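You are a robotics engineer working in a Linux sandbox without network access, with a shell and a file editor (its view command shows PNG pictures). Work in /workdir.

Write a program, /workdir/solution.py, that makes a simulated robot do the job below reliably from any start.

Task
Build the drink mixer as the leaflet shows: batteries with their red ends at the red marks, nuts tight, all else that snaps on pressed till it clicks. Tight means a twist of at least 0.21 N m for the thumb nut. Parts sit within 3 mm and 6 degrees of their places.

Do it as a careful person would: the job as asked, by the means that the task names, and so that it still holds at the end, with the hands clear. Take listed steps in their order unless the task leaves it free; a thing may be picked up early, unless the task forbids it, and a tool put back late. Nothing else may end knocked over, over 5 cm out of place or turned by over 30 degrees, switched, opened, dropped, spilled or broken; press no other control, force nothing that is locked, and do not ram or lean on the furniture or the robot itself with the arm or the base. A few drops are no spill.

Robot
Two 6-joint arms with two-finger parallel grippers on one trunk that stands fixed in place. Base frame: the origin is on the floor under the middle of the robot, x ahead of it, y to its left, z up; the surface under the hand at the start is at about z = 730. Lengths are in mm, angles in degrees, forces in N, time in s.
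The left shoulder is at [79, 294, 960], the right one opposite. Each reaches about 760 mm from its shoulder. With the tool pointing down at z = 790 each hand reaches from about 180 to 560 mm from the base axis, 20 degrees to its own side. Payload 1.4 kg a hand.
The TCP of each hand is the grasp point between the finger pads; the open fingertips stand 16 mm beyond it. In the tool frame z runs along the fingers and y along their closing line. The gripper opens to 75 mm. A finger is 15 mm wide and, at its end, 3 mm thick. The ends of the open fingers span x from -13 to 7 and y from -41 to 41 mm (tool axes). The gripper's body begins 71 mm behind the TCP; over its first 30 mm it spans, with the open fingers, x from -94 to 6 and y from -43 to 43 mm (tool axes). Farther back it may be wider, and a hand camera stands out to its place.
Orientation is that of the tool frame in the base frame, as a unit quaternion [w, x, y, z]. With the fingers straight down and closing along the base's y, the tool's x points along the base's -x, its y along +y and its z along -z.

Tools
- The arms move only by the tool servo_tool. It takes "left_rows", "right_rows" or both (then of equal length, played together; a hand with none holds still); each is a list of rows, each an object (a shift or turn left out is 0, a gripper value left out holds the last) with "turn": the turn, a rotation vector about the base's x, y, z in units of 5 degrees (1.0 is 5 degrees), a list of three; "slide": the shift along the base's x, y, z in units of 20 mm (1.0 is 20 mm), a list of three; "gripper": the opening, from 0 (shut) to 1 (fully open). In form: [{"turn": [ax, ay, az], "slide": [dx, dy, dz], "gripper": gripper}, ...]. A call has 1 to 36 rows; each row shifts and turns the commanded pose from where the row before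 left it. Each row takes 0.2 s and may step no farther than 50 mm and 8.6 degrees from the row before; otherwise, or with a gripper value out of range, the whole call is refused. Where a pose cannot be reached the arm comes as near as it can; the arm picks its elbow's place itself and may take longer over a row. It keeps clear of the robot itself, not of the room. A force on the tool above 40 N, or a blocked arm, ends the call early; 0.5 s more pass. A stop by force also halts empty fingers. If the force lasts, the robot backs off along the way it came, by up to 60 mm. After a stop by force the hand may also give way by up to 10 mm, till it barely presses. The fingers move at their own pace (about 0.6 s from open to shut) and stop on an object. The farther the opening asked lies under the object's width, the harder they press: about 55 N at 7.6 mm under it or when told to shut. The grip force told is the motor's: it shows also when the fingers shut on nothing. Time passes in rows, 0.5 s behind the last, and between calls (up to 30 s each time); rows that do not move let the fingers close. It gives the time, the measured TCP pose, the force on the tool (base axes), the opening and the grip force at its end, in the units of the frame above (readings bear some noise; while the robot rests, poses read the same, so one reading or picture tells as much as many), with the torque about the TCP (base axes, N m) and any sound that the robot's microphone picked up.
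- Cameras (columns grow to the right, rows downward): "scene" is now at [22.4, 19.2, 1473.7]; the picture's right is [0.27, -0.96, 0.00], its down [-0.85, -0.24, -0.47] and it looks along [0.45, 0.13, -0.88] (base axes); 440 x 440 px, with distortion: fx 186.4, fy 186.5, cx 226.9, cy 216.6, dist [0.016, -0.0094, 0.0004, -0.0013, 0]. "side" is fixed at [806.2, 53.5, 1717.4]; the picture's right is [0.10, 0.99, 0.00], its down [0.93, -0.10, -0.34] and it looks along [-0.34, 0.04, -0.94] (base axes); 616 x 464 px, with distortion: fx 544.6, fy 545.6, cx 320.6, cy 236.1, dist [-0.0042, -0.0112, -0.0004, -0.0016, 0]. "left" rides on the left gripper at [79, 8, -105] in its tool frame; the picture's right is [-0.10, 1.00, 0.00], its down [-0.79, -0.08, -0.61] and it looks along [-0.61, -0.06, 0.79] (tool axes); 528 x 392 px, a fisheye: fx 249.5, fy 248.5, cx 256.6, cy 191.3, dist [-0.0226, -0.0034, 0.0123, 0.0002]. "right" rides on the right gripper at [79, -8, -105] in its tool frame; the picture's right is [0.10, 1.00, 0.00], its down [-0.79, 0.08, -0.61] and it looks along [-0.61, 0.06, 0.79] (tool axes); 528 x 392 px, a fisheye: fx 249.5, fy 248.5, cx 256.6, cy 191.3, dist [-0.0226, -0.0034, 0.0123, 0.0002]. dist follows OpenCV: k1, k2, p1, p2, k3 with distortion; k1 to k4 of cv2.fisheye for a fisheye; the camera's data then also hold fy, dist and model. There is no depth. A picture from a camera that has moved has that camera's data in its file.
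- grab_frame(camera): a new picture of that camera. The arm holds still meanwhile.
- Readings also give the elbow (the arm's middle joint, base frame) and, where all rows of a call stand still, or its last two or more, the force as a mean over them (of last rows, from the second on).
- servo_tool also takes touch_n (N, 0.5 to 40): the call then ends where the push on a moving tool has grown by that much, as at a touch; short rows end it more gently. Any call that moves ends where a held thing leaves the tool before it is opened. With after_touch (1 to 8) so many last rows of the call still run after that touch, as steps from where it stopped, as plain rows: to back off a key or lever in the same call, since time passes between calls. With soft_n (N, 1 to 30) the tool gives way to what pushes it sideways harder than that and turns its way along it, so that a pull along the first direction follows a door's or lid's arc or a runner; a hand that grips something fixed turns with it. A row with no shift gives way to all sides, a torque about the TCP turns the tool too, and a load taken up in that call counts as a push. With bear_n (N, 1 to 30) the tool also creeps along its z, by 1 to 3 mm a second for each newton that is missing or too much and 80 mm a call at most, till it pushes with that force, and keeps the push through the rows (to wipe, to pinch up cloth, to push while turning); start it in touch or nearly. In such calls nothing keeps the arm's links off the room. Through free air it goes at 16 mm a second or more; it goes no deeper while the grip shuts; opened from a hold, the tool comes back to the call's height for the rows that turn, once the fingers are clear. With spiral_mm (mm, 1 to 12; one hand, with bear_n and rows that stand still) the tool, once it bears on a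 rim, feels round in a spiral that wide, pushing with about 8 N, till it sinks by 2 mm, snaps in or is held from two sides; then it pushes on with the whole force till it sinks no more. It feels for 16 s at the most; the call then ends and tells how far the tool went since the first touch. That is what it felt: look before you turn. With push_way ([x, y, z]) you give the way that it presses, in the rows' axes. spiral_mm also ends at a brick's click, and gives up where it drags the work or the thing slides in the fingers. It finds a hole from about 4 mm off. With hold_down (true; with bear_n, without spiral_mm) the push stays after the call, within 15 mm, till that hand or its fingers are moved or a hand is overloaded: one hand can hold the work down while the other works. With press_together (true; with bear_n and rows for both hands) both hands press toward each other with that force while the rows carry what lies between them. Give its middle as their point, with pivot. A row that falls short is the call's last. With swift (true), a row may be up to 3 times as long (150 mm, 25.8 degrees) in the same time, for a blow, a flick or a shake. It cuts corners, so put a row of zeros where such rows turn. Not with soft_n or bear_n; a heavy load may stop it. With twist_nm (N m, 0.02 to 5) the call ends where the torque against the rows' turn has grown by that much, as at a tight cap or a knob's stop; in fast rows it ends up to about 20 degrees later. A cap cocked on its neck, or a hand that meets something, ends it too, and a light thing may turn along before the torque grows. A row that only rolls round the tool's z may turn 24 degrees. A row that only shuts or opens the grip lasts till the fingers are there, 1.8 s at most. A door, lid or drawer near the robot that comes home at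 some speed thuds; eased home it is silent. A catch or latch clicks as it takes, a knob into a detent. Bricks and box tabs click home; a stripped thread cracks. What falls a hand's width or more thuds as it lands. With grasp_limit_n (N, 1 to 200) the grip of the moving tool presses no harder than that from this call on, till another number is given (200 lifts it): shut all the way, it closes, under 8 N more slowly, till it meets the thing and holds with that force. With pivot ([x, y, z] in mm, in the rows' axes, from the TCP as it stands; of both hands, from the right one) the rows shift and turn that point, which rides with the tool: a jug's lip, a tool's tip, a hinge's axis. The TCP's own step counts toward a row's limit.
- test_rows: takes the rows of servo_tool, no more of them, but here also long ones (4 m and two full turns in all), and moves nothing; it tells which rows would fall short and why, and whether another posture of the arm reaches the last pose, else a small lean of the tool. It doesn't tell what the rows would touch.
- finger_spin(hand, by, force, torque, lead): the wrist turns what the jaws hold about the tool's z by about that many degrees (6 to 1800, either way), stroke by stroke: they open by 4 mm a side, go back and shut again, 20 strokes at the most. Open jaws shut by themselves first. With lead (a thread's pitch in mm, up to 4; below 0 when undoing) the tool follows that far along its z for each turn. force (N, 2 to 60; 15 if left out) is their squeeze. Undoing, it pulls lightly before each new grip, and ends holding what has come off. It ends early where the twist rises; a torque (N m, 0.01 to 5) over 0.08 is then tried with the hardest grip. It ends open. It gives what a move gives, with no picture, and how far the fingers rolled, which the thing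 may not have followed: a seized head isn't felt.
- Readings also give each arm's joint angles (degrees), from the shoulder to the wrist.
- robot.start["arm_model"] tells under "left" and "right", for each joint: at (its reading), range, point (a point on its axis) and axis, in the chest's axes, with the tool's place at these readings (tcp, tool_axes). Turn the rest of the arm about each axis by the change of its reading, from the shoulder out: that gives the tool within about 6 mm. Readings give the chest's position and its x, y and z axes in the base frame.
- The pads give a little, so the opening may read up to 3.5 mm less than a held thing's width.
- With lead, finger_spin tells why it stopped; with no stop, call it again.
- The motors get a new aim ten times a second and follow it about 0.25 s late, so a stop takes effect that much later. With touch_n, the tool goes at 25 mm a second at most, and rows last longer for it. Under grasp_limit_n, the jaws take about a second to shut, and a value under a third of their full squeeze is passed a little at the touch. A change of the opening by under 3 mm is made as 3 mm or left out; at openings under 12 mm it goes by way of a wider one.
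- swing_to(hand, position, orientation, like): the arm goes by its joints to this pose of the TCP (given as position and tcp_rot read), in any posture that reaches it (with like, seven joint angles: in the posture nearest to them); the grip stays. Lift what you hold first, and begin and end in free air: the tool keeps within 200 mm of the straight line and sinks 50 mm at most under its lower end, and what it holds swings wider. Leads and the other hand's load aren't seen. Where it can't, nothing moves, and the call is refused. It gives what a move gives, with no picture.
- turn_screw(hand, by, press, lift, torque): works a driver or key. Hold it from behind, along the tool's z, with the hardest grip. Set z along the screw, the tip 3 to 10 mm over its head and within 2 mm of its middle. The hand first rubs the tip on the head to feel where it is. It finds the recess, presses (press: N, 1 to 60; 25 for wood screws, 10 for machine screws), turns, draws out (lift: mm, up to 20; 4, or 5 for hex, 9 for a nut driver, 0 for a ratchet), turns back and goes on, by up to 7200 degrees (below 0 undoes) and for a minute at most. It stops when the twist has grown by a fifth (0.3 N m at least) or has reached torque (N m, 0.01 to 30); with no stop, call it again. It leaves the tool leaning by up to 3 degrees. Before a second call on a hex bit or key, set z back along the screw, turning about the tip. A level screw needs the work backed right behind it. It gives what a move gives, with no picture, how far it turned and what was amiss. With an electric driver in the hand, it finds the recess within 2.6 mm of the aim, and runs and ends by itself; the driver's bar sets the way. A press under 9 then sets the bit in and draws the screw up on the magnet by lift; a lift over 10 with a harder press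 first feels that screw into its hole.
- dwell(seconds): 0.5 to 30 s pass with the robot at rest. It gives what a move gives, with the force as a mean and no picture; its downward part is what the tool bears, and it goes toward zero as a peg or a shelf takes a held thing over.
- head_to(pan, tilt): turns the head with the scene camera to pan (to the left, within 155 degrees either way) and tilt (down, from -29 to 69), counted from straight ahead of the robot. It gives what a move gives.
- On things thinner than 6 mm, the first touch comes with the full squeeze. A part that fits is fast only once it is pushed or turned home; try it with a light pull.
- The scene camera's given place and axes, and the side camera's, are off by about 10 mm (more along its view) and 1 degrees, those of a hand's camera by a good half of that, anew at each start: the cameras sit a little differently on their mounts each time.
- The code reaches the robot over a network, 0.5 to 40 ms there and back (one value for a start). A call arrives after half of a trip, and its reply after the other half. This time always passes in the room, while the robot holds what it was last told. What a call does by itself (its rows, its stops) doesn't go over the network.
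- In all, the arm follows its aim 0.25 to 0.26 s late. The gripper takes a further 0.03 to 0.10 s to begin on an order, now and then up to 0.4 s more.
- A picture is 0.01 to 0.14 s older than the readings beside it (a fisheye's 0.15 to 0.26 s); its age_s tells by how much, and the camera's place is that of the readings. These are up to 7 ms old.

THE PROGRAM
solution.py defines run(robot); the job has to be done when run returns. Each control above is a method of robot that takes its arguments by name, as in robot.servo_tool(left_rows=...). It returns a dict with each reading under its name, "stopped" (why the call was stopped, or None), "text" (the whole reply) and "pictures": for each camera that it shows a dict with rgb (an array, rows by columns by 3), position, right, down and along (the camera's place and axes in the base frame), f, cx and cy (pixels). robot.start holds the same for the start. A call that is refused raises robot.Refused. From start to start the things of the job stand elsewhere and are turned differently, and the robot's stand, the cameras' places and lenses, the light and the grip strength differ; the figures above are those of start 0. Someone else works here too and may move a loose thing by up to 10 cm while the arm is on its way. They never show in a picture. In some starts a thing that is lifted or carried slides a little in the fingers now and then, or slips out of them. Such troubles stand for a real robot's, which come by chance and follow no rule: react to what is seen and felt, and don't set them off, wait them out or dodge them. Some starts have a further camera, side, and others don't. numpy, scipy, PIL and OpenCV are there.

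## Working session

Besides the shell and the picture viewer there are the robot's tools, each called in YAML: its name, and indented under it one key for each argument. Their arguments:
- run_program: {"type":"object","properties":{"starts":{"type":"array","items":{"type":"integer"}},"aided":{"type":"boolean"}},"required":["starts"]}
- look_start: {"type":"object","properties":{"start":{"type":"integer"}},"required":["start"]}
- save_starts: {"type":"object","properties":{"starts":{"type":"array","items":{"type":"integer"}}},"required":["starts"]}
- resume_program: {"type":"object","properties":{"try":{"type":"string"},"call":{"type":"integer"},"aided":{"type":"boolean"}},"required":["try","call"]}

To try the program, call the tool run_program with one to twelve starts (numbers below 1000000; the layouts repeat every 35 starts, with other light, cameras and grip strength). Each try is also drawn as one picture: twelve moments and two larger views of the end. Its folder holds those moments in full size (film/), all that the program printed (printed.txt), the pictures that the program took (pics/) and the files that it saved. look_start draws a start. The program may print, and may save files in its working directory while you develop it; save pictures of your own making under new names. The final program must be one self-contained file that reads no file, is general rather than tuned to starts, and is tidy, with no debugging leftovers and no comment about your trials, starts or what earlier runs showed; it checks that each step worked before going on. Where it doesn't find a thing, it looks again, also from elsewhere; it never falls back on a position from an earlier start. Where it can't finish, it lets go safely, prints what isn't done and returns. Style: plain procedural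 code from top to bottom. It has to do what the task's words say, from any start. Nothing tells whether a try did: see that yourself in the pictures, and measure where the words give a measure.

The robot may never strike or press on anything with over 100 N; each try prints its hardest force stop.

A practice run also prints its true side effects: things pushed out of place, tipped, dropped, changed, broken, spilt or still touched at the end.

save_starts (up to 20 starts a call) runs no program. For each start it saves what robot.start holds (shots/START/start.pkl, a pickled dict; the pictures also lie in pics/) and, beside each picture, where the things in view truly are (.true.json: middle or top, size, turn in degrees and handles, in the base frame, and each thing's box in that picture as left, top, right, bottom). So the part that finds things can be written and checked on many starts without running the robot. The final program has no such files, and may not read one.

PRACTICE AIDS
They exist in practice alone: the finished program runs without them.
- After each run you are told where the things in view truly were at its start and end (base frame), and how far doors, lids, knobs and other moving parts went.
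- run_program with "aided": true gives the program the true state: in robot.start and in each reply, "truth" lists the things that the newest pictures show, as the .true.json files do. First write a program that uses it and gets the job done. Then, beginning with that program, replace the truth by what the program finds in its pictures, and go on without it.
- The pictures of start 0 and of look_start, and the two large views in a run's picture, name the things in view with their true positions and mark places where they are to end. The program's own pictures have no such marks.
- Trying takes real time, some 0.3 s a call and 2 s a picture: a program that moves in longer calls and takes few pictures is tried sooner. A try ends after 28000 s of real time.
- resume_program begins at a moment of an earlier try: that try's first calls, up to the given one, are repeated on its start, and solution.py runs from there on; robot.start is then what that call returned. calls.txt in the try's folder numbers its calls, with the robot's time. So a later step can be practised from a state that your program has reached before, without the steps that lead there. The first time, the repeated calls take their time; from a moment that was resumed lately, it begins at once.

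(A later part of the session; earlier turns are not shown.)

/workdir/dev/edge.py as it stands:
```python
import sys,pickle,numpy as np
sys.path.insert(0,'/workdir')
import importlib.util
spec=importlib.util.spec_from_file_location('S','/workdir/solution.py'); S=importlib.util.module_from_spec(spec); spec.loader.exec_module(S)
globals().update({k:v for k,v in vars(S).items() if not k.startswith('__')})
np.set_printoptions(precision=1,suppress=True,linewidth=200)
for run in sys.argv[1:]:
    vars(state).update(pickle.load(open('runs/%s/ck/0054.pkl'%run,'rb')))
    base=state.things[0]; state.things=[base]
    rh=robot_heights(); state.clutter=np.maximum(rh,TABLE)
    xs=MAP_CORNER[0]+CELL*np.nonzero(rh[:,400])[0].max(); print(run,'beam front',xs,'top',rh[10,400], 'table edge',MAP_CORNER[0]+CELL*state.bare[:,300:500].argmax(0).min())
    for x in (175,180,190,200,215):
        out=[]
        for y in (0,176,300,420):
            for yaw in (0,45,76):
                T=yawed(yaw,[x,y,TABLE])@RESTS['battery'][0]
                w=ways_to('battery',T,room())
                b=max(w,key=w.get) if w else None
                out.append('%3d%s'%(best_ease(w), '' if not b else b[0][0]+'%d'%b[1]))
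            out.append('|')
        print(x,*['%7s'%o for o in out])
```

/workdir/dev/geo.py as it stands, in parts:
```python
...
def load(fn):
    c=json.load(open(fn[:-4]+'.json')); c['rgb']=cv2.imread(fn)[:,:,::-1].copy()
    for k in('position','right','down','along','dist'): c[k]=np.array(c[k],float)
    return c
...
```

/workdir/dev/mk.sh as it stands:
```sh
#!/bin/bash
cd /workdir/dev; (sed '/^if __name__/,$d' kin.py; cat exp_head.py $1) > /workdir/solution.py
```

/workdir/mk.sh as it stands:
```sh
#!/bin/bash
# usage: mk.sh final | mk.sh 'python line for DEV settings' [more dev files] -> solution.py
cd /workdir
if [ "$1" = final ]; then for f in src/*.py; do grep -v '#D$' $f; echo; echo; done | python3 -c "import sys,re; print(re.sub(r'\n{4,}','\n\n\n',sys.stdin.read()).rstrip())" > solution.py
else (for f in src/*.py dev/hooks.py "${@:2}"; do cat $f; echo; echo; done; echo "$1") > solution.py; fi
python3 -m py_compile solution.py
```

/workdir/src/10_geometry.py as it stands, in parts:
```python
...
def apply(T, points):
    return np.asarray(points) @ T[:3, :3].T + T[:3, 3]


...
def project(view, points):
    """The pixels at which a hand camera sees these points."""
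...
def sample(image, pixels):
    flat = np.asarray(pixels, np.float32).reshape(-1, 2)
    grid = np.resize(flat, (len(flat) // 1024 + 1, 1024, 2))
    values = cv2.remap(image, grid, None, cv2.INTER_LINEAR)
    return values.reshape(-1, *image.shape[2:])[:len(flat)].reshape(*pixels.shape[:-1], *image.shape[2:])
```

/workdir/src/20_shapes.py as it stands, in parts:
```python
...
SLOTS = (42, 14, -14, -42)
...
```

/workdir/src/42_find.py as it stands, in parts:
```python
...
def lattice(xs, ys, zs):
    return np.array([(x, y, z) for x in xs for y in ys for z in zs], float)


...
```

```bash
cd /workdir; grep -v "found [^b]\|found b[er]\|found base" runs/056_start362/trace.txt | cut -c1-200; grep -n "" runs/056_start362/servo.txt | awk -F'[: ]' '$2>235 && $2<265' | cut -c1-220
```

```text
54 found battery 0.67@656,309,736 0.61@382,236,740 0.43@173,176,737 0.27@661,332,736 0.25@631,313,736
54 CK 198s cpu 56s
54 NEAR [174.  176.5 737.1] beam 162.0
54 TROUBLE the battery cannot be reached @ step move_away
117 found battery 0.72@655,309,737 0.60@381,236,741 0.47@174,175,736 0.33@631,313,736 0.32@660,334,736
117 CK 276s cpu 80s
117 NEAR [174.5 175.8 736.8] beam 162.0
117 TROUBLE the battery cannot be reached @ step move_away
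179 found battery 0.74@655,309,737 0.60@381,236,741 0.44@174,176,736 0.32@661,333,736 0.32@631,313,736
179 CK 361s cpu 106s
179 NEAR [174.7 176.1 736.7] beam 162.0
179 TROUBLE the battery cannot be reached @ step move_away
240 found battery 0.72@655,309,737 0.61@382,236,741 0.43@174,175,736 0.35@661,332,736 0.32@631,313,736
240 CK 449s cpu 132s
240 NEAR [174.8 176.  736.5] beam 162.0
240 MOVE battery [174.8 176. ] to [230. 140.] ('left', 36) tilt 20 ease 19
243    ! left hand out of reach, approached as far as the arm can: row 25 (row 25: the arm would meet the robot's body; short by 11.0 mm and 2.0 degrees)
244   fit battery [-0.7 -0.1  0. ] [-0.1  0.   1.5] m 0.26 c 0.51 v 1 (0.25 0.26)
245    ! left hand out of reach, approached as far as the arm can: row 1 (row 1: the arm would meet the robot's body; short by 5.0 mm and 0.0 degrees)
245   held back [-7.5 -3.9 -8.4] [0.3 0.7 0.4] [0.3, 0.1, -0.5]
245 TROUBLE the hand is held back @ step move_away relocate pick grasp settle
305 found battery 0.73@655,309,737 0.59@382,236,741 0.53@503,46,761 0.43@174,176,736 0.36@495,42,771
305 CK 538s cpu 155s
305 NEAR [174.8 176.2 736.4] beam 162.0
305 MOVE battery [174.8 176.2] to [265. 175.] ('right', 36) tilt 20 ease 19
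309   fit battery [11.  -5.4  0.2] [-0.1 -0.  13.3] m 0.16 c 0.00 v 1 (0.00 0.16)
309 TROUBLE the battery is not where it was @ step move_away relocate pick grasp refit
371 found battery 0.74@655,309,737 0.58@504,46,761 0.57@381,236,741 0.44@496,46,771 0.43@174,175,736
371 CK 628s cpu 178s
371 NEAR [381.6 236.1 741.4] beam 162.0
372 END 634s cpu 178s
132:237 r 14 [ 94.2 -64.   47.7] [ 18.6 -21.  -54.3] -> [ 337.6 -145.7 1028.2] [29.8 -0.9  0.  94.9 63.2 94.1  9.9] [ 1.   0.2 -0.2] 74.9 892.6
133:239 r 19 [  70.1 -185.5  -58.2] [ 18.5  11.1 -92.6] -> [ 408.7 -331.8  971.4] [-11.2   8.5   0.   97.8  60.5  91.1  65.3] [-0.5  0.2  1. ] 74.9 897.0
134:241 r 15 [-173.4 -104.3    8.6] [-5.  16.  49.2] -> [ 235.6 -432.6  977.2] [-33.8  -3.3   0.  108.3  73.5  92.5  -7.2] [ 0.3 -0.3  0.3] 74.9 916.7
135:242 l 2 [0 0 0] [0 0 0] -> [235.  429.6 979.9] [-35.9  -2.7   0.  107.2  75.1  88.8  -7.9] [0.9 0.4 0.5] 63.2 917.9
136:243 l 29 [ -58.9 -257.9 -183.4] [ -4.2  19.4 -44.5] -> [183.5 176.2 802.5] [ 32.1  22.    0.  130.9  45.1  80.5  15.8] [-0.3  1.7  0.1] 63.2 923.6
137:245 l 3 [-8.6 -4.5 -8.5] [0.3 0.9 0.4] -> [182.6 175.3 801.7] [ 32.4  22.2   0.  130.9  44.9  80.5  16.1] [ 0.3  0.1 -0.5] 63.2 924.5
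138:246 l 2 [0 0 0] [0 0 0] -> [182.4 175.5 800.8] [ 32.4  22.2   0.  131.2  44.7  80.5  16.3] [ 0.9 -0.2  0.3] 74.9 925.8
139:247 l 21 [ 71.2 152.6 183.3] [ -0.3 -18.1  17.4] -> [252.8 327.  981.4] [ -8.5  -5.3   0.  109.7  77.9  87.7  -6.4] [ 0.2  0.  -0.6] 74.9 930.6
140:249 l 13 [ 82.2 145.   14.7] [  8.9 -20.8 -14.3] -> [334.1 472.8 998.6] [-29.9   1.3   0.   99.1  61.1  84.5 -42. ] [-0.2 -0.3 -0.8] 74.9 933.8
141:251 l 19 [117.6 -49.5   3. ] [-21.6 -15.   54.4] -> [ 449.9  423.  1001.3] [-21.9  12.4   0.   88.7  50.4  85.7  25.7] [-0.7 -0.7 -0.5] 74.9 938.2
142:253 l 14 [  25.7 -151.9   -5.1] [ 20.8  -3.8 -49.2] -> [478.  272.5 994.6] [ 4.4 10.3  0.  93.9 41.4 90.5 -3.9] [-0.2  1.2 -1.6] 74.9 941.7
143:255 l 19 [-72.1 -45.7 -21.1] [ 20.9  24.3 -61.5] -> [407.3 228.5 974.8] [ 16.8  16.7   0.   86.   70.2  88.4 -55.8] [-0.9  1.  -0.6] 74.9 946.1
144:257 l 25 [-106.3  -30.8    1.2] [ -5.9  11.7 114.3] -> [301.  194.2 975.7] [ 14.4   1.6   0.  104.2  72.9  87.9  55.3] [ 1.6 -0.3  1.3] 74.9 951.7
145:259 l 14 [184.6 -61.6  26.1] [ -1.5 -33.6 -31.8] -> [ 483.5  131.8 1002.7] [18.1 19.4  0.  80.6 47.5 87.1 26.8] [-0.3 -0.3  0.7] 74.9 955.1
146:261 l 15 [ -35.6 -124.4   -5. ] [ 29.9 -12.  -72.4] -> [450.9   8.8 998.2] [ 39.3  32.1   0.   61.4  59.1  89.2 -33.8] [-1.6  0.8 -0.8] 74.9 958.8
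147:263 l 15 [-115.6  -10.4  -15.5] [-5.5 23.8 41.2] -> [335.4  -1.  979.5] [44.7 26.9  0.  70.7 68.3 87.2 16.6] [0.6 0.4 0. ] 74.9 962.4
```

```bash
cd /workdir && rm -r src && mv src_v1 src && ./mk.sh final && cmp solution.py final_v1.py && cmp solution.py runs/055_start363/solution.py && echo same; cat dev/pk.py; for s in 349 350 352 353 355 356; do echo $s $(grep -h "JOB battery\|SITS battery\|JOB knob" runs/054_start$s/trace.txt | awk '{print $1":"$2}'); done; grep -h "  base" runs/054_start349/trace.txt | head -8
```

```text
same
# usage: pk.py RUNPREFIX half size ncol start:call ... : one look each
exec(open('/workdir/dev/lk.py').read().split("if __name__")[0])
a=sys.argv; ims=[]
for x in a[5:]:
    s,n=x.split(':'); run='%s_start%s'%(a[1],s); load_state(run)
    for l in looks(run,int(n),int(n)):
        im=tile(*l,int(a[2]),int(a[3])); cv2.putText(im,'s'+s,(60,14),0,.5,(255,255,0),1); ims.append(im)
save('a.png',grid(ims,int(a[4])))
349 85:JOB 152:JOB 214:SITS 247:JOB 297:SITS 331:JOB 384:SITS 426:JOB 494:SITS 494:JOB
350 229:JOB 279:SITS 323:JOB 383:SITS 421:JOB 476:SITS 578:JOB 648:JOB 693:SITS 730:JOB
352 54:JOB 100:SITS 143:JOB 193:SITS 230:JOB 273:SITS 313:JOB 358:SITS 358:JOB
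353 125:JOB 173:SITS 173:JOB 231:SITS 266:JOB 313:SITS 384:JOB 441:SITS 441:JOB
355 240:JOB 303:SITS 303:JOB 360:SITS 360:JOB 416:SITS 416:JOB 464:SITS 464:JOB
356
60   base [ 0.5  0.2 -0.5] [ 0.1 -0.   0. ] m 0.52
67   base [-0.1 -0.2  0.2] [-0.1  0.  -0. ] m 0.50
75   base [-0.3 -0.2  0.8] [-0. -0. -0.] m 0.49
85   base [ 0.7  0.6 -0.3] [ 0.1 -0.1  0.2] m 0.52
179   base [ 0.2  0.9 -0.3] [ 0.3 -0.1  0. ] m 0.51
185   base [ 0.  -0.2  0.1] [ 0.  -0.  -0.1] m 0.50
214   base [ 0.3 -0.3  0.1] [0. 0. 0.] m 0.49
271   base [-2.  -2.6 -0.2] [-0.6  0.1 -0.2] m 0.59grep: runs/054_start356/trace.txt: No such file or directory
```

```bash
cd /workdir && ls -d runs/054_start*[0-9] && python3 dev/pk.py 054 90 300 4 349:214 349:297 349:384 349:494 352:100 352:193 352:273 352:358 355:303 355:360 355:416 355:464
```

```text
runs/054_start347
runs/054_start348
runs/054_start349
runs/054_start350
runs/054_start352
runs/054_start353
runs/054_start354
runs/054_start355
runs/054_start357
```

View /workdir/v/a.png

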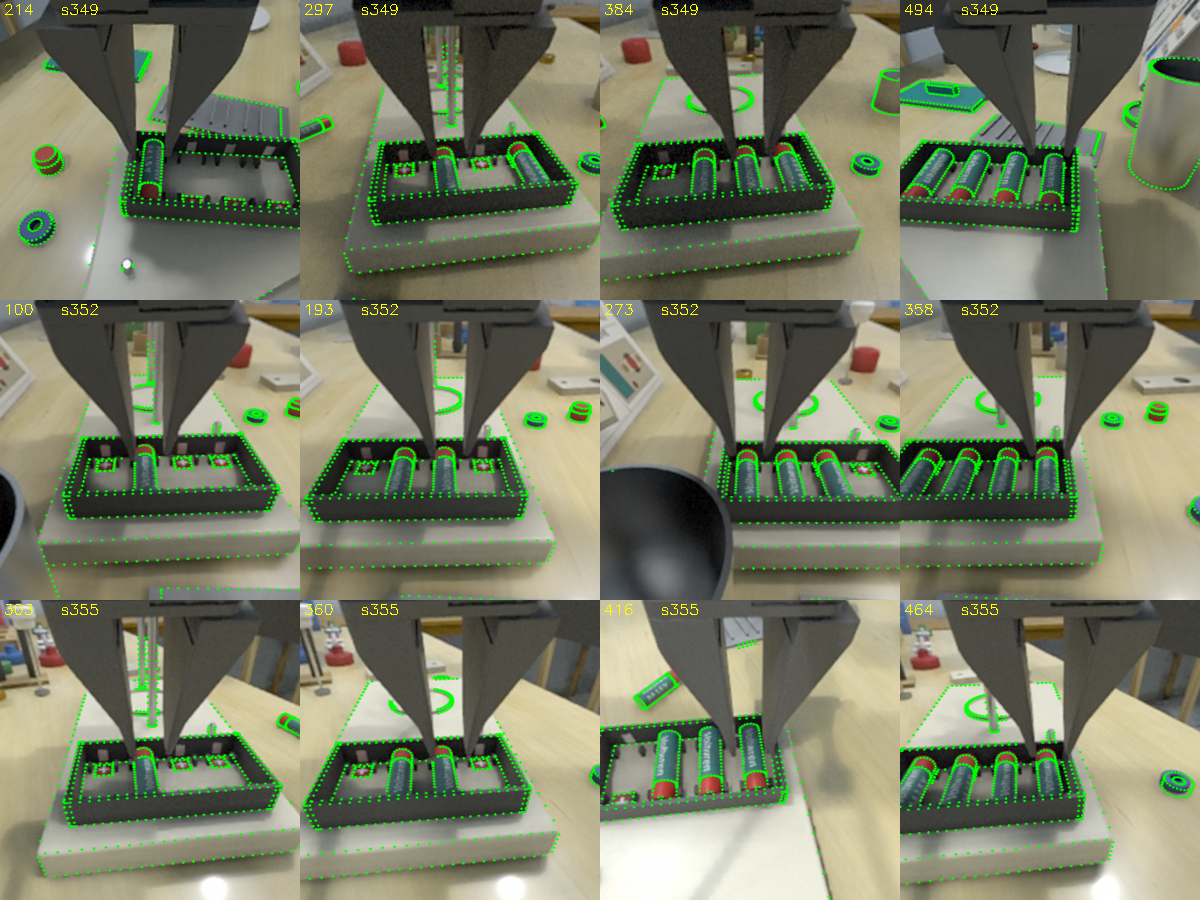

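```bash
cd /workdir && grep -n "SLOTS" src/20_shapes.py | cut -c1-220; cat > dev/marks.py <<'EOF'
exec(open('dev/edge.py').read().split('for run in')[0])
import glob,os
done={}
for d in sorted(glob.glob('runs/0[345]*_start*[0-9]'),reverse=True):
    s=int(d.split('start')[1]); lay=s%35
    if lay in done or not os.path.exists(d+'/ck/views0054.pkl') or not os.path.exists(d+'/ck/0054.pkl'): continue
    try:
        st=pickle.load(open(d+'/ck/0054.pkl','rb')); views=pickle.load(open(d+'/ck/views0054.pkl','rb')); B=st['things'][0]['T']
    except Exception as e: continue
    res=[]
    for y in SLOTS:
        r=[]
        for sx in (1,-1):
            P=apply(B,lattice(-86+sx*np.arange(12,24,1.5),y+np.arange(-4,4.1,2),[24.5])); v=[]
            for view in views:
                px=project(view,P)
                if (px>10).all() and (px[:,0]<515).all() and (px[:,1]<380).all():
                    c=sample(view['rgb'].astype(np.float32),px)+3; v.append(np.log(c[:,0]/c[:,1]).max()-np.median(np.log(c[:,0]/c[:,1])))
            r.append(np.percentile(v,85))
        res.append(r[0]-r[1])
    done[lay]=res
print(len(done),'layouts; least lead of the post end:',min(min(r) for r in done.values()))
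print({k:round(float(min(r)),2) for k,r in sorted(done.items())})
EOF
timeout 250 python3 dev/marks.py
```

```text
95:SLOTS = (42, 14, -14, -42)
99:MARKS = [block((-74, -62), (y - 6, y + 6), (24, 24.2)) for y in SLOTS]
35 layouts; least lead of the post end: -0.0017527007
{0: 0.09, 1: 0.24, 2: 0.31, 3: 0.14, 4: 0.14, 5: -0.0, 6: 0.13, 7: 0.28, 8: 0.17, 9: 0.27, 10: 0.12, 11: 0.17, 12: 0.33, 13: 0.1, 14: 0.23, 15: 0.44, 16: 0.13, 17: 0.22, 18: 0.25, 19: 0.08, 20: 0.3, 21: 0.34, 22: 0.17, 23: 0.3, 24: 0.22, 25: 0.19, 26: 0.37, 27: 0.52, 28: 0.08, 29: 0.14, 30: 0.34, 31: 0.18, 32: 0.19, 33: 0.12, 34: 0.34}
```

run_program:
  starts: [371,372,373,374,375,376,377,378,379]

```text
start 371: the program ran to its end; ended at 2318 s after 1669 calls; force stops 0; side effects: none; picture: runs/057_start371/film.png
truly, at the start (base frame, mm): mixer base middle [490.0, 28.0, 815.0], turned -90.0 degrees; drip dish middle [538.0, 304.0, 736.0], turned -89.0 degrees; steel beaker middle [567.0, 209.0, 775.0], turned -83.0 degrees; motor bridge middle [555.0, -198.0, 736.0], turned -113.0 degrees; post sleeve middle [425.0, -297.0, 795.0], turned -90.0 degrees; buffer ring middle [282.0, 152.0, 734.0], turned 155.0 degrees; post sleeve middle [475.0, -297.0, 795.0], turned -90.0 degrees; buffer ring middle [430.0, -186.0, 734.0], turned 33.0 degrees; whisk middle [347.0, -326.0, 786.0], turned -73.0 degrees; mixer battery middle [344.0, -103.0, 737.0], turned -143.0 degrees; mixer battery middle [310.0, 92.0, 737.0], turned 91.0 degrees; mixer battery middle [346.0, 357.0, 737.0], turned 7.0 degrees; mixer battery middle [280.0, 219.0, 737.0], turned -55.0 degrees; thumb nut middle [183.0, -124.0, 737.0], turned -125.0 degrees; thumb nut middle [403.0, -135.0,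 737.0], turned 12.0 degrees; battery cover middle [429.0, 288.0, 740.0], turned -92.0 degrees
truly, at the end (base frame, mm): mixer base middle [490.0, 28.0, 815.0], turned -90.0 degrees; drip dish middle [490.0, -22.0, 760.0], turned -78.0 degrees; steel beaker middle [489.0, -21.0, 804.0], turned -173.0 degrees; motor bridge middle [491.0, -22.0, 874.0], turned -90.0 degrees; post sleeve middle [490.0, -76.0, 811.0], turned -105.0 degrees; buffer ring middle [491.0, -76.0, 884.0], turned -42.0 degrees; post sleeve middle [490.0, 32.0, 811.0], turned 29.0 degrees; buffer ring middle [491.0, 32.0, 884.0], turned 105.0 degrees; whisk middle [491.0, -22.0, 836.0], turned -133.0 degrees; mixer battery middle [476.0, 114.0, 761.0], turned -90.0 degrees; mixer battery middle [448.0, 114.0, 761.0], turned -89.0 degrees; mixer battery middle [532.0, 114.0, 761.0], turned -90.0 degrees; mixer battery middle [504.0, 114.0, 761.0], turned -90.0 degrees; thumb nut middle [490.0, 32.0, 896.0], turned -76.0 degrees; thumb nut middle [490.0, -76.0, 896.0], turned -147.0 degrees; battery cover middle [490.0, 114.0, 778.0], turned -90.0 degrees
Trouble: the ring is not where it was
The mixer is built.

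start 372: the program ran to its end; ended at 2327 s after 1691 calls; force stops 0; side effects: none; picture: runs/057_start372/film.png
truly, at the start (base frame, mm): mixer base middle [465.0, 139.0, 815.0], turned 179.0 degrees; drip dish middle [716.0, 363.0, 736.0], turned -14.0 degrees; steel beaker middle [624.0, 266.0, 775.0], turned 173.0 degrees; motor bridge middle [408.0, -57.0, 736.0], turned -86.0 degrees; post sleeve middle [475.0, -247.0, 795.0], turned -90.0 degrees; buffer ring middle [282.0, -13.0, 734.0], turned 100.0 degrees; post sleeve middle [525.0, -247.0, 795.0], turned -90.0 degrees; buffer ring middle [606.0, -116.0, 734.0], turned -125.0 degrees; whisk middle [479.0, -95.0, 786.0], turned -5.0 degrees; mixer battery middle [363.0, 403.0, 737.0], turned 117.0 degrees; mixer battery middle [352.0, 270.0, 737.0], turned -55.0 degrees; mixer battery middle [603.0, 14.0, 737.0], turned -22.0 degrees; mixer battery middle [533.0, 268.0, 741.0], turned -90.0 degrees; thumb nut middle [356.0, -302.0, 737.0], turned 74.0 degrees; thumb nut middle [513.0, -173.0, 737.0], turned 106.0 degrees; battery cover middle [485.0, 349.0, 740.0], turned -85.0 degrees
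truly, at the end (base frame, mm): mixer base middle [340.0, 105.0, 815.0], turned 137.0 degrees; drip dish middle [304.0, 138.0, 760.0], turned -119.0 degrees; steel beaker middle [306.0, 138.0, 804.0], turned 144.0 degrees; motor bridge middle [304.0, 140.0, 874.0], turned -44.0 degrees; post sleeve middle [343.0, 102.0, 811.0], turned 14.0 degrees; buffer ring middle [342.0, 102.0, 884.0], turned -170.0 degrees; post sleeve middle [265.0, 177.0, 811.0], turned -61.0 degrees; buffer ring middle [265.0, 177.0, 884.0], turned -5.0 degrees; whisk middle [304.0, 140.0, 836.0], turned 41.0 degrees; mixer battery middle [374.0, 15.0, 761.0], turned 136.0 degrees; mixer battery middle [412.0, 56.0, 761.0], turned 136.0 degrees; mixer battery middle [393.0, 36.0, 761.0], turned 137.0 degrees; thumb nut middle [265.0, 176.0, 896.0], turned 82.0 degrees; thumb nut middle [343.0, 102.0, 896.0], turned 69.0 degrees; battery cover middle [403.0, 46.0, 778.0], turned -43.0 degrees; speed knob middle [393.0, 124.0, 763.0], turned -57.0 degrees
The mixer is built.

start 373: the program ran to its end; ended at 4285 s after 2479 calls; force stops 0; side effects: none; picture: runs/057_start373/film.png
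truly, at the start (base frame, mm): mixer base middle [540.0, 178.0, 815.0], turned -90.0 degrees; drip dish middle [595.0, 466.0, 736.0], turned 109.0 degrees; steel beaker middle [621.0, 363.0, 775.0], turned 47.0 degrees; motor bridge middle [495.0, -3.0, 736.0], turned -12.0 degrees; post sleeve middle [475.0, -147.0, 795.0], turned -90.0 degrees; buffer ring middle [532.0, -99.0, 734.0], turned -53.0 degrees; post sleeve middle [525.0, -147.0, 795.0], turned -90.0 degrees; buffer ring middle [280.0, 397.0, 734.0], turned 75.0 degrees; whisk middle [618.0, 1.0, 786.0], turned 146.0 degrees; mixer battery middle [276.0, 299.0, 737.0], turned -150.0 degrees; mixer battery middle [376.0, 224.0, 737.0], turned 111.0 degrees; mixer battery middle [361.0, 311.0, 737.0], turned 167.0 degrees; mixer battery middle [386.0, 114.0, 737.0], turned 123.0 degrees; thumb nut middle [251.0, 53.0, 737.0], turned 36.0 degrees; thumb nut middle [415.0, -144.0, 737.0], turned -44.0 degrees; battery cover middle [486.0, 477.0, 740.0], turned -179.0 degrees
truly, at the end (base frame, mm): mixer base middle [477.0, 176.0, 815.0], turned -102.0 degrees; drip dish middle [466.0, 126.0, 760.0], turned 92.0 degrees; steel beaker middle [467.0, 124.0, 804.0], turned 140.0 degrees; motor bridge middle [467.0, 127.0, 876.0], turned -102.0 degrees; post sleeve middle [478.0, 167.0, 815.0], turned -104.0 degrees; buffer ring middle [457.0, 74.0, 885.0], turned 66.0 degrees; post sleeve middle [456.0, 74.0, 811.0], turned -135.0 degrees; buffer ring middle [477.0, 180.0, 889.0], turned 25.0 degrees; whisk middle [618.0, 1.0, 786.0], turned 146.0 degrees; mixer battery middle [481.0, 263.0, 761.0], turned -102.0 degrees; mixer battery middle [453.0, 269.0, 761.0], turned -102.0 degrees; mixer battery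 middle [508.0, 257.0, 762.0], turned -102.0 degrees; thumb nut middle [469.0, 161.0, 896.0], turned 29.0 degrees; thumb nut middle [456.0, 74.0, 896.0], turned 154.0 degrees; battery cover middle [494.0, 260.0, 778.0], turned 78.0 degrees; speed knob middle [433.0, 212.0, 763.0], turned 49.0 degrees
Trouble: no battery is to be seen
Trouble: the hand is held back
Trouble: the nut is not where it was
Trouble: the hand is held back
Trouble: the hand is held back
Trouble: the hand is held back
Trouble: the nut is off its post
Trouble: no nut is to be seen
Trouble: no nut is to be seen
Trouble: no nut is to be seen
Trouble: no nut is to be seen
Trouble: no nut is to be seen
Trouble: no nut is to be seen
Trouble: no nut is to be seen
Trouble: no nut is to be seen
Not done: nut, whisk, motor, cap, check of the snap joints

start 374: the program ran to its end; ended at 2684 s after 1891 calls; force stops 0; side effects: none; picture: runs/057_start374/film.png
truly, at the start (base frame, mm): mixer base middle [500.0, -84.0, 815.0], turned -97.0 degrees; drip dish middle [546.0, 192.0, 736.0], turned 0.0 degrees; steel beaker middle [568.0, 105.0, 775.0], turned 3.0 degrees; motor bridge middle [301.0, -225.0, 736.0], turned -48.0 degrees; post sleeve middle [425.0, -397.0, 795.0], turned -90.0 degrees; buffer ring middle [434.0, -356.0, 734.0], turned 27.0 degrees; post sleeve middle [475.0, -397.0, 795.0], turned -90.0 degrees; buffer ring middle [377.0, -328.0, 734.0], turned -28.0 degrees; whisk middle [310.0, -425.0, 786.0], turned 98.0 degrees; mixer battery middle [477.0, 260.0, 737.0], turned -130.0 degrees; mixer battery middle [482.0, 188.0, 737.0], turned 68.0 degrees; mixer battery middle [360.0, 144.0, 737.0], turned 71.0 degrees; mixer battery middle [250.0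, -42.0, 737.0], turned 125.0 degrees; thumb nut middle [463.0, -263.0, 737.0], turned -28.0 degrees; thumb nut middle [579.0, -335.0, 737.0], turned -155.0 degrees; battery cover middle [226.0, 107.0, 740.0], turned 26.0 degrees
truly, at the end (base frame, mm): mixer base middle [423.0, -82.0, 815.0], turned -97.0 degrees; drip dish middle [418.0, -133.0, 760.0], turned -20.0 degrees; steel beaker middle [418.0, -132.0, 804.0], turned -92.0 degrees; motor bridge middle [418.0, -131.0, 874.0], turned 83.0 degrees; post sleeve middle [411.0, -185.0, 811.0], turned -68.0 degrees; buffer ring middle [424.0, -79.0, 884.0], turned 67.0 degrees; post sleeve middle [424.0, -78.0, 811.0], turned 69.0 degrees; buffer ring middle [411.0, -185.0, 884.0], turned -95.0 degrees; whisk middle [417.0, -131.0, 836.0], turned 91.0 degrees; mixer battery middle [475.0, -2.0, 761.0], turned -96.0 degrees; mixer battery middle [447.0, 1.0, 761.0], turned -97.0 degrees; mixer battery middle [419.0, 5.0, 761.0], turned -97.0 degrees; mixer battery middle [391.0, 8.0, 761.0], turned -96.0 degrees; thumb nut middle [411.0, -186.0, 896.0], turned -56.0 degrees; thumb nut middle [424.0, -78.0, 896.0], turned -97.0 degrees; battery cover middle [433.0, 3.0, 778.0], turned 83.0 degrees
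Trouble: the battery slipped out of the fingers
Trouble: the nut slipped out of the fingers
The mixer is built.

start 375: the program ran to its end; ended at 4115 s after 2487 calls; force stops 0; side effects: none; picture: runs/057_start375/film.png
truly, at the start (base frame, mm): mixer base middle [503.0, 47.0, 815.0], turned -97.0 degrees; drip dish middle [369.0, 382.0, 736.0], turned -74.0 degrees; steel beaker middle [559.0, 336.0, 775.0], turned 3.0 degrees; motor bridge middle [276.0, -53.0, 736.0], turned 95.0 degrees; post sleeve middle [425.0, -247.0, 795.0], turned -90.0 degrees; buffer ring middle [351.0, 233.0, 734.0], turned -39.0 degrees; post sleeve middle [475.0, -247.0, 795.0], turned -90.0 degrees; buffer ring middle [300.0, -154.0, 734.0], turned 174.0 degrees; whisk middle [631.0, -164.0, 786.0], turned -179.0 degrees; mixer battery middle [482.0, 385.0, 737.0], turned 164.0 degrees; mixer battery middle [370.0, 132.0, 737.0], turned 132.0 degrees; mixer battery middle [295.0, 159.0, 737.0], turned 167.0 degrees; mixer battery middle [361.0, -93.0, 737.0], turned -148.0 degrees; thumb nut middle [298.0, -231.0, 737.0], turned 123.0 degrees; thumb nut middle [422.0, -137.0, 737.0], turned 27.0 degrees; battery cover middle [259.0, 258.0, 740.0], turned 3.0 degrees
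truly, at the end (base frame, mm): mixer base middle [449.0, 71.0, 815.0], turned -96.0 degrees; drip dish middle [443.0, 21.0, 760.0], turned -138.0 degrees; steel beaker middle [444.0, 22.0, 804.0], turned -80.0 degrees; motor bridge middle [445.0, 21.0, 874.0], turned 84.0 degrees; post sleeve middle [439.0, -32.0, 811.0], turned -9.0 degrees; buffer ring middle [450.0, 75.0, 884.0], turned 163.0 degrees; post sleeve middle [450.0, 75.0, 811.0], turned 8.0 degrees; buffer ring middle [439.0, -33.0, 884.0], turned -164.0 degrees; whisk middle [444.0, 21.0, 836.0], turned -81.0 degrees; mixer battery middle [444.0, 158.0, 761.0], turned -95.0 degrees; mixer battery middle [472.0, 155.0, 761.0], turned -96.0 degrees; mixer battery middle [500.0, 152.0, 761.0], turned -96.0 degrees; mixer battery middle [416.0, 161.0, 761.0], turned -95.0 degrees; thumb nut middle [439.0, -33.0, 896.0], turned 81.0 degrees; thumb nut middle [450.0, 75.0, 896.0], turned -58.0 degrees; battery cover middle [458.0, 156.0, 778.0], turned 85.0 degrees
Trouble: the battery is not where it was
Trouble: the battery slipped out of the fingers
Trouble: the battery is not where it was
Trouble: the fingers missed the battery
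Trouble: the hand is held back
Trouble: the battery cannot be reached
Trouble: the battery cannot be reached
Trouble: the fingers missed the battery
Trouble: the battery is not where it was
Trouble: the hand is held back
Trouble: the hand is held back
The mixer is built.

start 376: the program ran to its end; ended at 3102 s after 2318 calls; force stops 0; side effects: none; picture: runs/057_start376/film.png
truly, at the start (base frame, mm): mixer base middle [524.0, -84.0, 815.0], turned -89.0 degrees; drip dish middle [519.0, 240.0, 736.0], turned 152.0 degrees; steel beaker middle [637.0, 203.0, 775.0], turned 91.0 degrees; motor bridge middle [531.0, -301.0, 736.0], turned 33.0 degrees; post sleeve middle [475.0, -397.0, 795.0], turned -90.0 degrees; buffer ring middle [426.0, 229.0, 734.0], turned -101.0 degrees; post sleeve middle [525.0, -397.0, 795.0], turned -90.0 degrees; buffer ring middle [647.0, 37.0, 734.0], turned -53.0 degrees; whisk middle [409.0, -392.0, 786.0], turned 95.0 degrees; mixer battery middle [344.0, 103.0, 737.0], turned -135.0 degrees; mixer battery middle [294.0, 200.0, 737.0], turned 48.0 degrees; mixer battery middle [393.0, -31.0, 737.0], turned 83.0 degrees; mixer battery middle [549.0, 159.0, 737.0], turned 135.0 degrees; thumb nut middle [262.0, -200.0, 737.0], turned 53.0 degrees; thumb nut middle [304.0, -295.0, 737.0], turned 23.0 degrees; battery cover middle [275.0, -38.0, 740.0], turned 33.0 degrees
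truly, at the end (base frame, mm): mixer base middle [451.0, -81.0, 815.0], turned -75.0 degrees; drip dish middle [463.0, -130.0, 760.0], turned 154.0 degrees; steel beaker middle [464.0, -131.0, 804.0], turned 104.0 degrees; motor bridge middle [464.0, -129.0, 874.0], turned -75.0 degrees; post sleeve middle [478.0, -181.0, 811.0], turned -73.0 degrees; buffer ring middle [450.0, -77.0, 884.0], turned 155.0 degrees; post sleeve middle [450.0, -78.0, 811.0], turned 29.0 degrees; buffer ring middle [478.0, -181.0, 884.0], turned -148.0 degrees; whisk middle [464.0, -129.0, 836.0], turned 150.0 degrees; mixer battery middle [416.0, -1.0, 761.0], turned -75.0 degrees; mixer battery middle [443.0, 6.0, 761.0], turned -75.0 degrees; mixer battery middle [470.0, 13.0, 762.0], turned -75.0 degrees; mixer battery middle [388.0, -9.0, 761.0], turned -75.0 degrees; thumb nut middle [477.0, -182.0, 896.0], turned -29.0 degrees; thumb nut middle [450.0, -77.0, 896.0], turned 79.0 degrees; battery cover middle [429.0, 2.0, 778.0], turned 105.0 degrees
Trouble: the ring does not go in
Trouble: the motor slipped out of the fingers
The mixer is built.

start 377: the program ran to its end; ended at 3044 s after 2065 calls; force stops 0; side effects: none; picture: runs/057_start377/film.png
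truly, at the start (base frame, mm): mixer base middle [540.0, 240.0, 815.0], turned -50.0 degrees; drip dish middle [404.0, 511.0, 736.0], turned -176.0 degrees; steel beaker middle [429.0, 404.0, 775.0], turned -49.0 degrees; motor bridge middle [569.0, -11.0, 736.0], turned 39.0 degrees; post sleeve middle [723.0, -51.0, 795.0], turned -45.0 degrees; buffer ring middle [461.0, 21.0, 734.0], turned 18.0 degrees; post sleeve middle [758.0, -16.0, 795.0], turned -45.0 degrees; buffer ring middle [393.0, 171.0, 734.0], turned -104.0 degrees; whisk middle [396.0, 65.0, 786.0], turned 73.0 degrees; mixer battery middle [357.0, 259.0, 740.0], turned 138.0 degrees; mixer battery middle [266.0, 242.0, 737.0], turned -115.0 degrees; mixer battery middle [455.0, 106.0, 737.0], turned 54.0 degrees; mixer battery middle [396.0, 358.0, 741.0], turned -48.0 degrees; thumb nut middle [440.0, -77.0, 737.0], turned -151.0 degrees; thumb nut middle [661.0, -45.0, 737.0], turned -84.0 degrees; battery cover middle [238.0, 349.0, 740.0], turned -48.0 degrees
truly, at the end (base frame, mm): mixer base middle [486.0, 163.0, 815.0], turned -48.0 degrees; drip dish middle [521.0, 126.0, 760.0], turned -137.0 degrees; steel beaker middle [521.0, 126.0, 804.0], turned -143.0 degrees; motor bridge middle [520.0, 126.0, 874.0], turned 132.0 degrees; post sleeve middle [484.0, 166.0, 811.0], turned 147.0 degrees; buffer ring middle [483.0, 166.0, 884.0], turned 45.0 degrees; post sleeve middle [557.0, 85.0, 811.0], turned 10.0 degrees; buffer ring middle [555.0, 86.0, 884.0], turned -100.0 degrees; whisk middle [520.0, 126.0, 836.0], turned 129.0 degrees; mixer battery middle [460.0, 255.0, 762.0], turned -49.0 degrees; mixer battery middle [418.0, 217.0, 761.0], turned -48.0 degrees; mixer battery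 middle [439.0, 236.0, 761.0], turned -48.0 degrees; mixer battery middle [397.0, 198.0, 761.0], turned -48.0 degrees; thumb nut middle [484.0, 166.0, 896.0], turned 138.0 degrees; thumb nut middle [556.0, 86.0, 896.0], turned -84.0 degrees; battery cover middle [428.0, 227.0, 778.0], turned -48.0 degrees
Trouble: the ring is not where it was
The mixer is built.

start 378: the program ran to its end; ended at 3974 s after 2286 calls; force stops 0; side effects: none; picture: runs/057_start378/film.png
truly, at the start (base frame, mm): mixer base middle [540.0, 28.0, 815.0], turned -90.0 degrees; drip dish middle [594.0, 324.0, 736.0], turned -179.0 degrees; steel beaker middle [638.0, 233.0, 775.0], turned 91.0 degrees; motor bridge middle [471.0, -151.0, 736.0], turned 1.0 degrees; post sleeve middle [475.0, -297.0, 795.0], turned -90.0 degrees; buffer ring middle [669.0, -134.0, 734.0], turned -20.0 degrees; post sleeve middle [525.0, -297.0, 795.0], turned -90.0 degrees; buffer ring middle [664.0, 144.0, 734.0], turned -67.0 degrees; whisk middle [645.0, -53.0, 743.0], turned -167.0 degrees; mixer battery middle [312.0, 302.0, 737.0], turned 95.0 degrees; mixer battery middle [426.0, 36.0, 737.0], turned 87.0 degrees; mixer battery middle [406.0, -86.0, 737.0], turned 32.0 degrees; mixer battery middle [395.0, 278.0, 737.0], turned 174.0 degrees; thumb nut middle [357.0, -171.0, 737.0], turned -2.0 degrees; thumb nut middle [558.0, -238.0, 737.0], turned -115.0 degrees; battery cover middle [283.0, 90.0, 740.0], turned -93.0 degrees
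truly, at the end (base frame, mm): mixer base middle [430.0, 24.0, 815.0], turned -87.0 degrees; drip dish middle [432.0, -26.0, 760.0], turned 126.0 degrees; steel beaker middle [433.0, -26.0, 804.0], turned 47.0 degrees; motor bridge middle [433.0, -27.0, 874.0], turned 93.0 degrees; post sleeve middle [435.0, -80.0, 811.0], turned -59.0 degrees; buffer ring middle [431.0, 28.0, 884.0], turned -5.0 degrees; post sleeve middle [431.0, 27.0, 811.0], turned 1.0 degrees; buffer ring middle [436.0, -81.0, 884.0], turned -173.0 degrees; whisk middle [645.0, -53.0, 743.0], turned -167.0 degrees; mixer battery middle [412.0, 109.0, 761.0], turned -88.0 degrees; mixer battery middle [468.0, 111.0, 761.0], turned -87.0 degrees; mixer battery middle [440.0, 110.0, 761.0], turned -87.0 degrees; mixer battery middle [384.0, 107.0, 761.0], turned -88.0 degrees; thumb nut middle [435.0, -80.0, 896.0], turned -174.0 degrees; thumb nut middle [430.0, 28.0, 896.0], turned -91.0 degrees; battery cover middle [426.0, 109.0, 778.0], turned 92.0 degrees
Trouble: the bridge is not where it was
Trouble: the whisk cannot be reached
Trouble: the whisk cannot be reached
Trouble: the whisk cannot be reached
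Trouble: the whisk cannot be reached
Trouble: the whisk cannot be reached
Trouble: the whisk cannot be reached
Trouble: the whisk cannot be reached
Trouble: the whisk cannot be reached
Trouble: the whisk cannot be reached
Trouble: the whisk cannot be reached
Trouble: the whisk cannot be reached
Trouble: the whisk cannot be reached
Trouble: the whisk cannot be reached
Not done: whisk, motor, cap, check of the snap joints

start 379: the program ran to its end; ended at 3486 s after 2284 calls; force stops 0; side effects: none; picture: runs/057_start379/film.png
truly, at the start (base frame, mm): mixer base middle [536.0, 69.0, 815.0], turned -89.0 degrees; drip dish middle [641.0, 287.0, 736.0], turned -145.0 degrees; steel beaker middle [408.0, 131.0, 775.0], turned 90.0 degrees; motor bridge middle [340.0, -29.0, 736.0], turned -2.0 degrees; post sleeve middle [475.0, -247.0, 795.0], turned -90.0 degrees; buffer ring middle [385.0, 286.0, 734.0], turned -7.0 degrees; post sleeve middle [525.0, -247.0, 795.0], turned -90.0 degrees; buffer ring middle [456.0, -93.0, 734.0], turned -114.0 degrees; whisk middle [732.0, -193.0, 786.0], turned 161.0 degrees; mixer battery middle [315.0, 212.0, 737.0], turned 162.0 degrees; mixer battery middle [313.0, 45.0, 737.0], turned -169.0 degrees; mixer battery middle [501.0, 268.0, 741.0], turned 90.0 degrees; mixer battery middle [542.0, 365.0, 737.0], turned 131.0 degrees; thumb nut middle [301.0, -185.0, 737.0], turned -87.0 degrees; thumb nut middle [369.0, -228.0, 737.0], turned 17.0 degrees; battery cover middle [403.0, 391.0, 740.0], turned -101.0 degrees
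truly, at the end (base frame, mm): mixer base middle [437.0, 70.0, 815.0], turned -89.0 degrees; drip dish middle [438.0, 22.0, 760.0], turned -124.0 degrees; steel beaker middle [438.0, 22.0, 804.0], turned 107.0 degrees; motor bridge middle [437.0, 21.0, 874.0], turned -90.0 degrees; post sleeve middle [436.0, 74.0, 811.0], turned -88.0 degrees; buffer ring middle [437.0, 75.0, 884.0], turned 70.0 degrees; post sleeve middle [438.0, -33.0, 811.0], turned -44.0 degrees; buffer ring middle [438.0, -33.0, 884.0], turned -153.0 degrees; whisk middle [437.0, 22.0, 836.0], turned 178.0 degrees; mixer battery middle [477.0, 157.0, 761.0], turned -90.0 degrees; mixer battery middle [449.0, 157.0, 761.0], turned -89.0 degrees; mixer battery middle [421.0, 156.0, 761.0], turned -90.0 degrees; mixer battery middle [393.0, 156.0, 761.0], turned -90.0 degrees; thumb nut middle [436.0, 74.0, 896.0], turned 72.0 degrees; thumb nut middle [438.0, -34.0, 896.0], turned -16.0 degrees; battery cover middle [435.0, 156.0, 778.0], turned -89.0 degrees
Trouble: the beaker is not where it was
Trouble: the battery slipped out of the fingers
Trouble: the fingers missed the battery
Trouble: the fingers missed the battery
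Trouble: the base is not where it was
The mixer is built.
```

```bash
cd /workdir; ls runs/057_start373/pics | wc -l; wc -l runs/057_start373/calls.txt; awk '$4=="grab_frame"{printf "%s:%d ", $1, $2}' runs/057_start373/calls.txt | tr ' ' '\n' | awk -F: '$2>1500 && $2<2700' | tr '\n' ' '
```

```text
1236
2479 runs/057_start373/calls.txt
1143:1501 1145:1505 1149:1513 1151:1517 1153:1521 1155:1524 1157:1529 1159:1535 1161:1538 1163:1542 1165:1545 1167:1548 1169:1552 1171:1556 1173:1562 1175:1569 1177:1572 1179:1577 1181:1583 1186:1629 1190:1632 1202:1643 1204:1644 1207:1647 1212:1657 1215:1660 1244:1689 1250:1694 1275:1718 1281:1734 1287:1739 1290:1741 1295:1745 1297:1747 1300:1755 1302:1757 1339:1792 1347:1818 1358:1828 1366:1835 1368:1836 1370:1838 1374:1848 1380:1854 1405:1877 1410:1891 1414:1894 1419:1898 1425:1903 1428:1906 1432:1914 1438:1920 1470:1950 1475:1968 1508:2055 1553:2150 1583:2216 1608:2246 1612:2254 1614:2257 1616:2260 1618:2264 1620:2268 1622:2274 1624:2277 1626:2281 1628:2284 1630:2287 1632:2290 1634:2295 1637:2305 1639:2309 1641:2314 1643:2319 1645:2322 1649:2334 1651:2337 1653:2342 1655:2345 1657:2350 1659:2355 1661:2359 1663:2362 1665:2366 1667:2369 1669:2372 1671:2376 1676:2420 1682:2425 1693:2446 1695:2449 1697:2453 1699:2457 1701:2461 1703:2467 1705:2470 1707:2474 1709:2477 1711:2480 1713:2484 1715:2488 1718:2498 1720:2502 1722:2507 1724:2510 1726:2514 1730:2526 1732:2529 1734:2533 1736:2537 1738:2541 1740:2547 1742:2550 1744:2554 1746:2557 1748:2559 1750:2563 1752:2567 1757:2603 1763:2609 1774:2629 1776:2632 1778:2636 1780:2640 1782:2644 1784:2650 1786:2653 1788:2657 1790:2660 1792:2663 1794:2666 1796:2671 1799:2681 1801:2684 1803:2690 1805:2693 1807:2696 
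```

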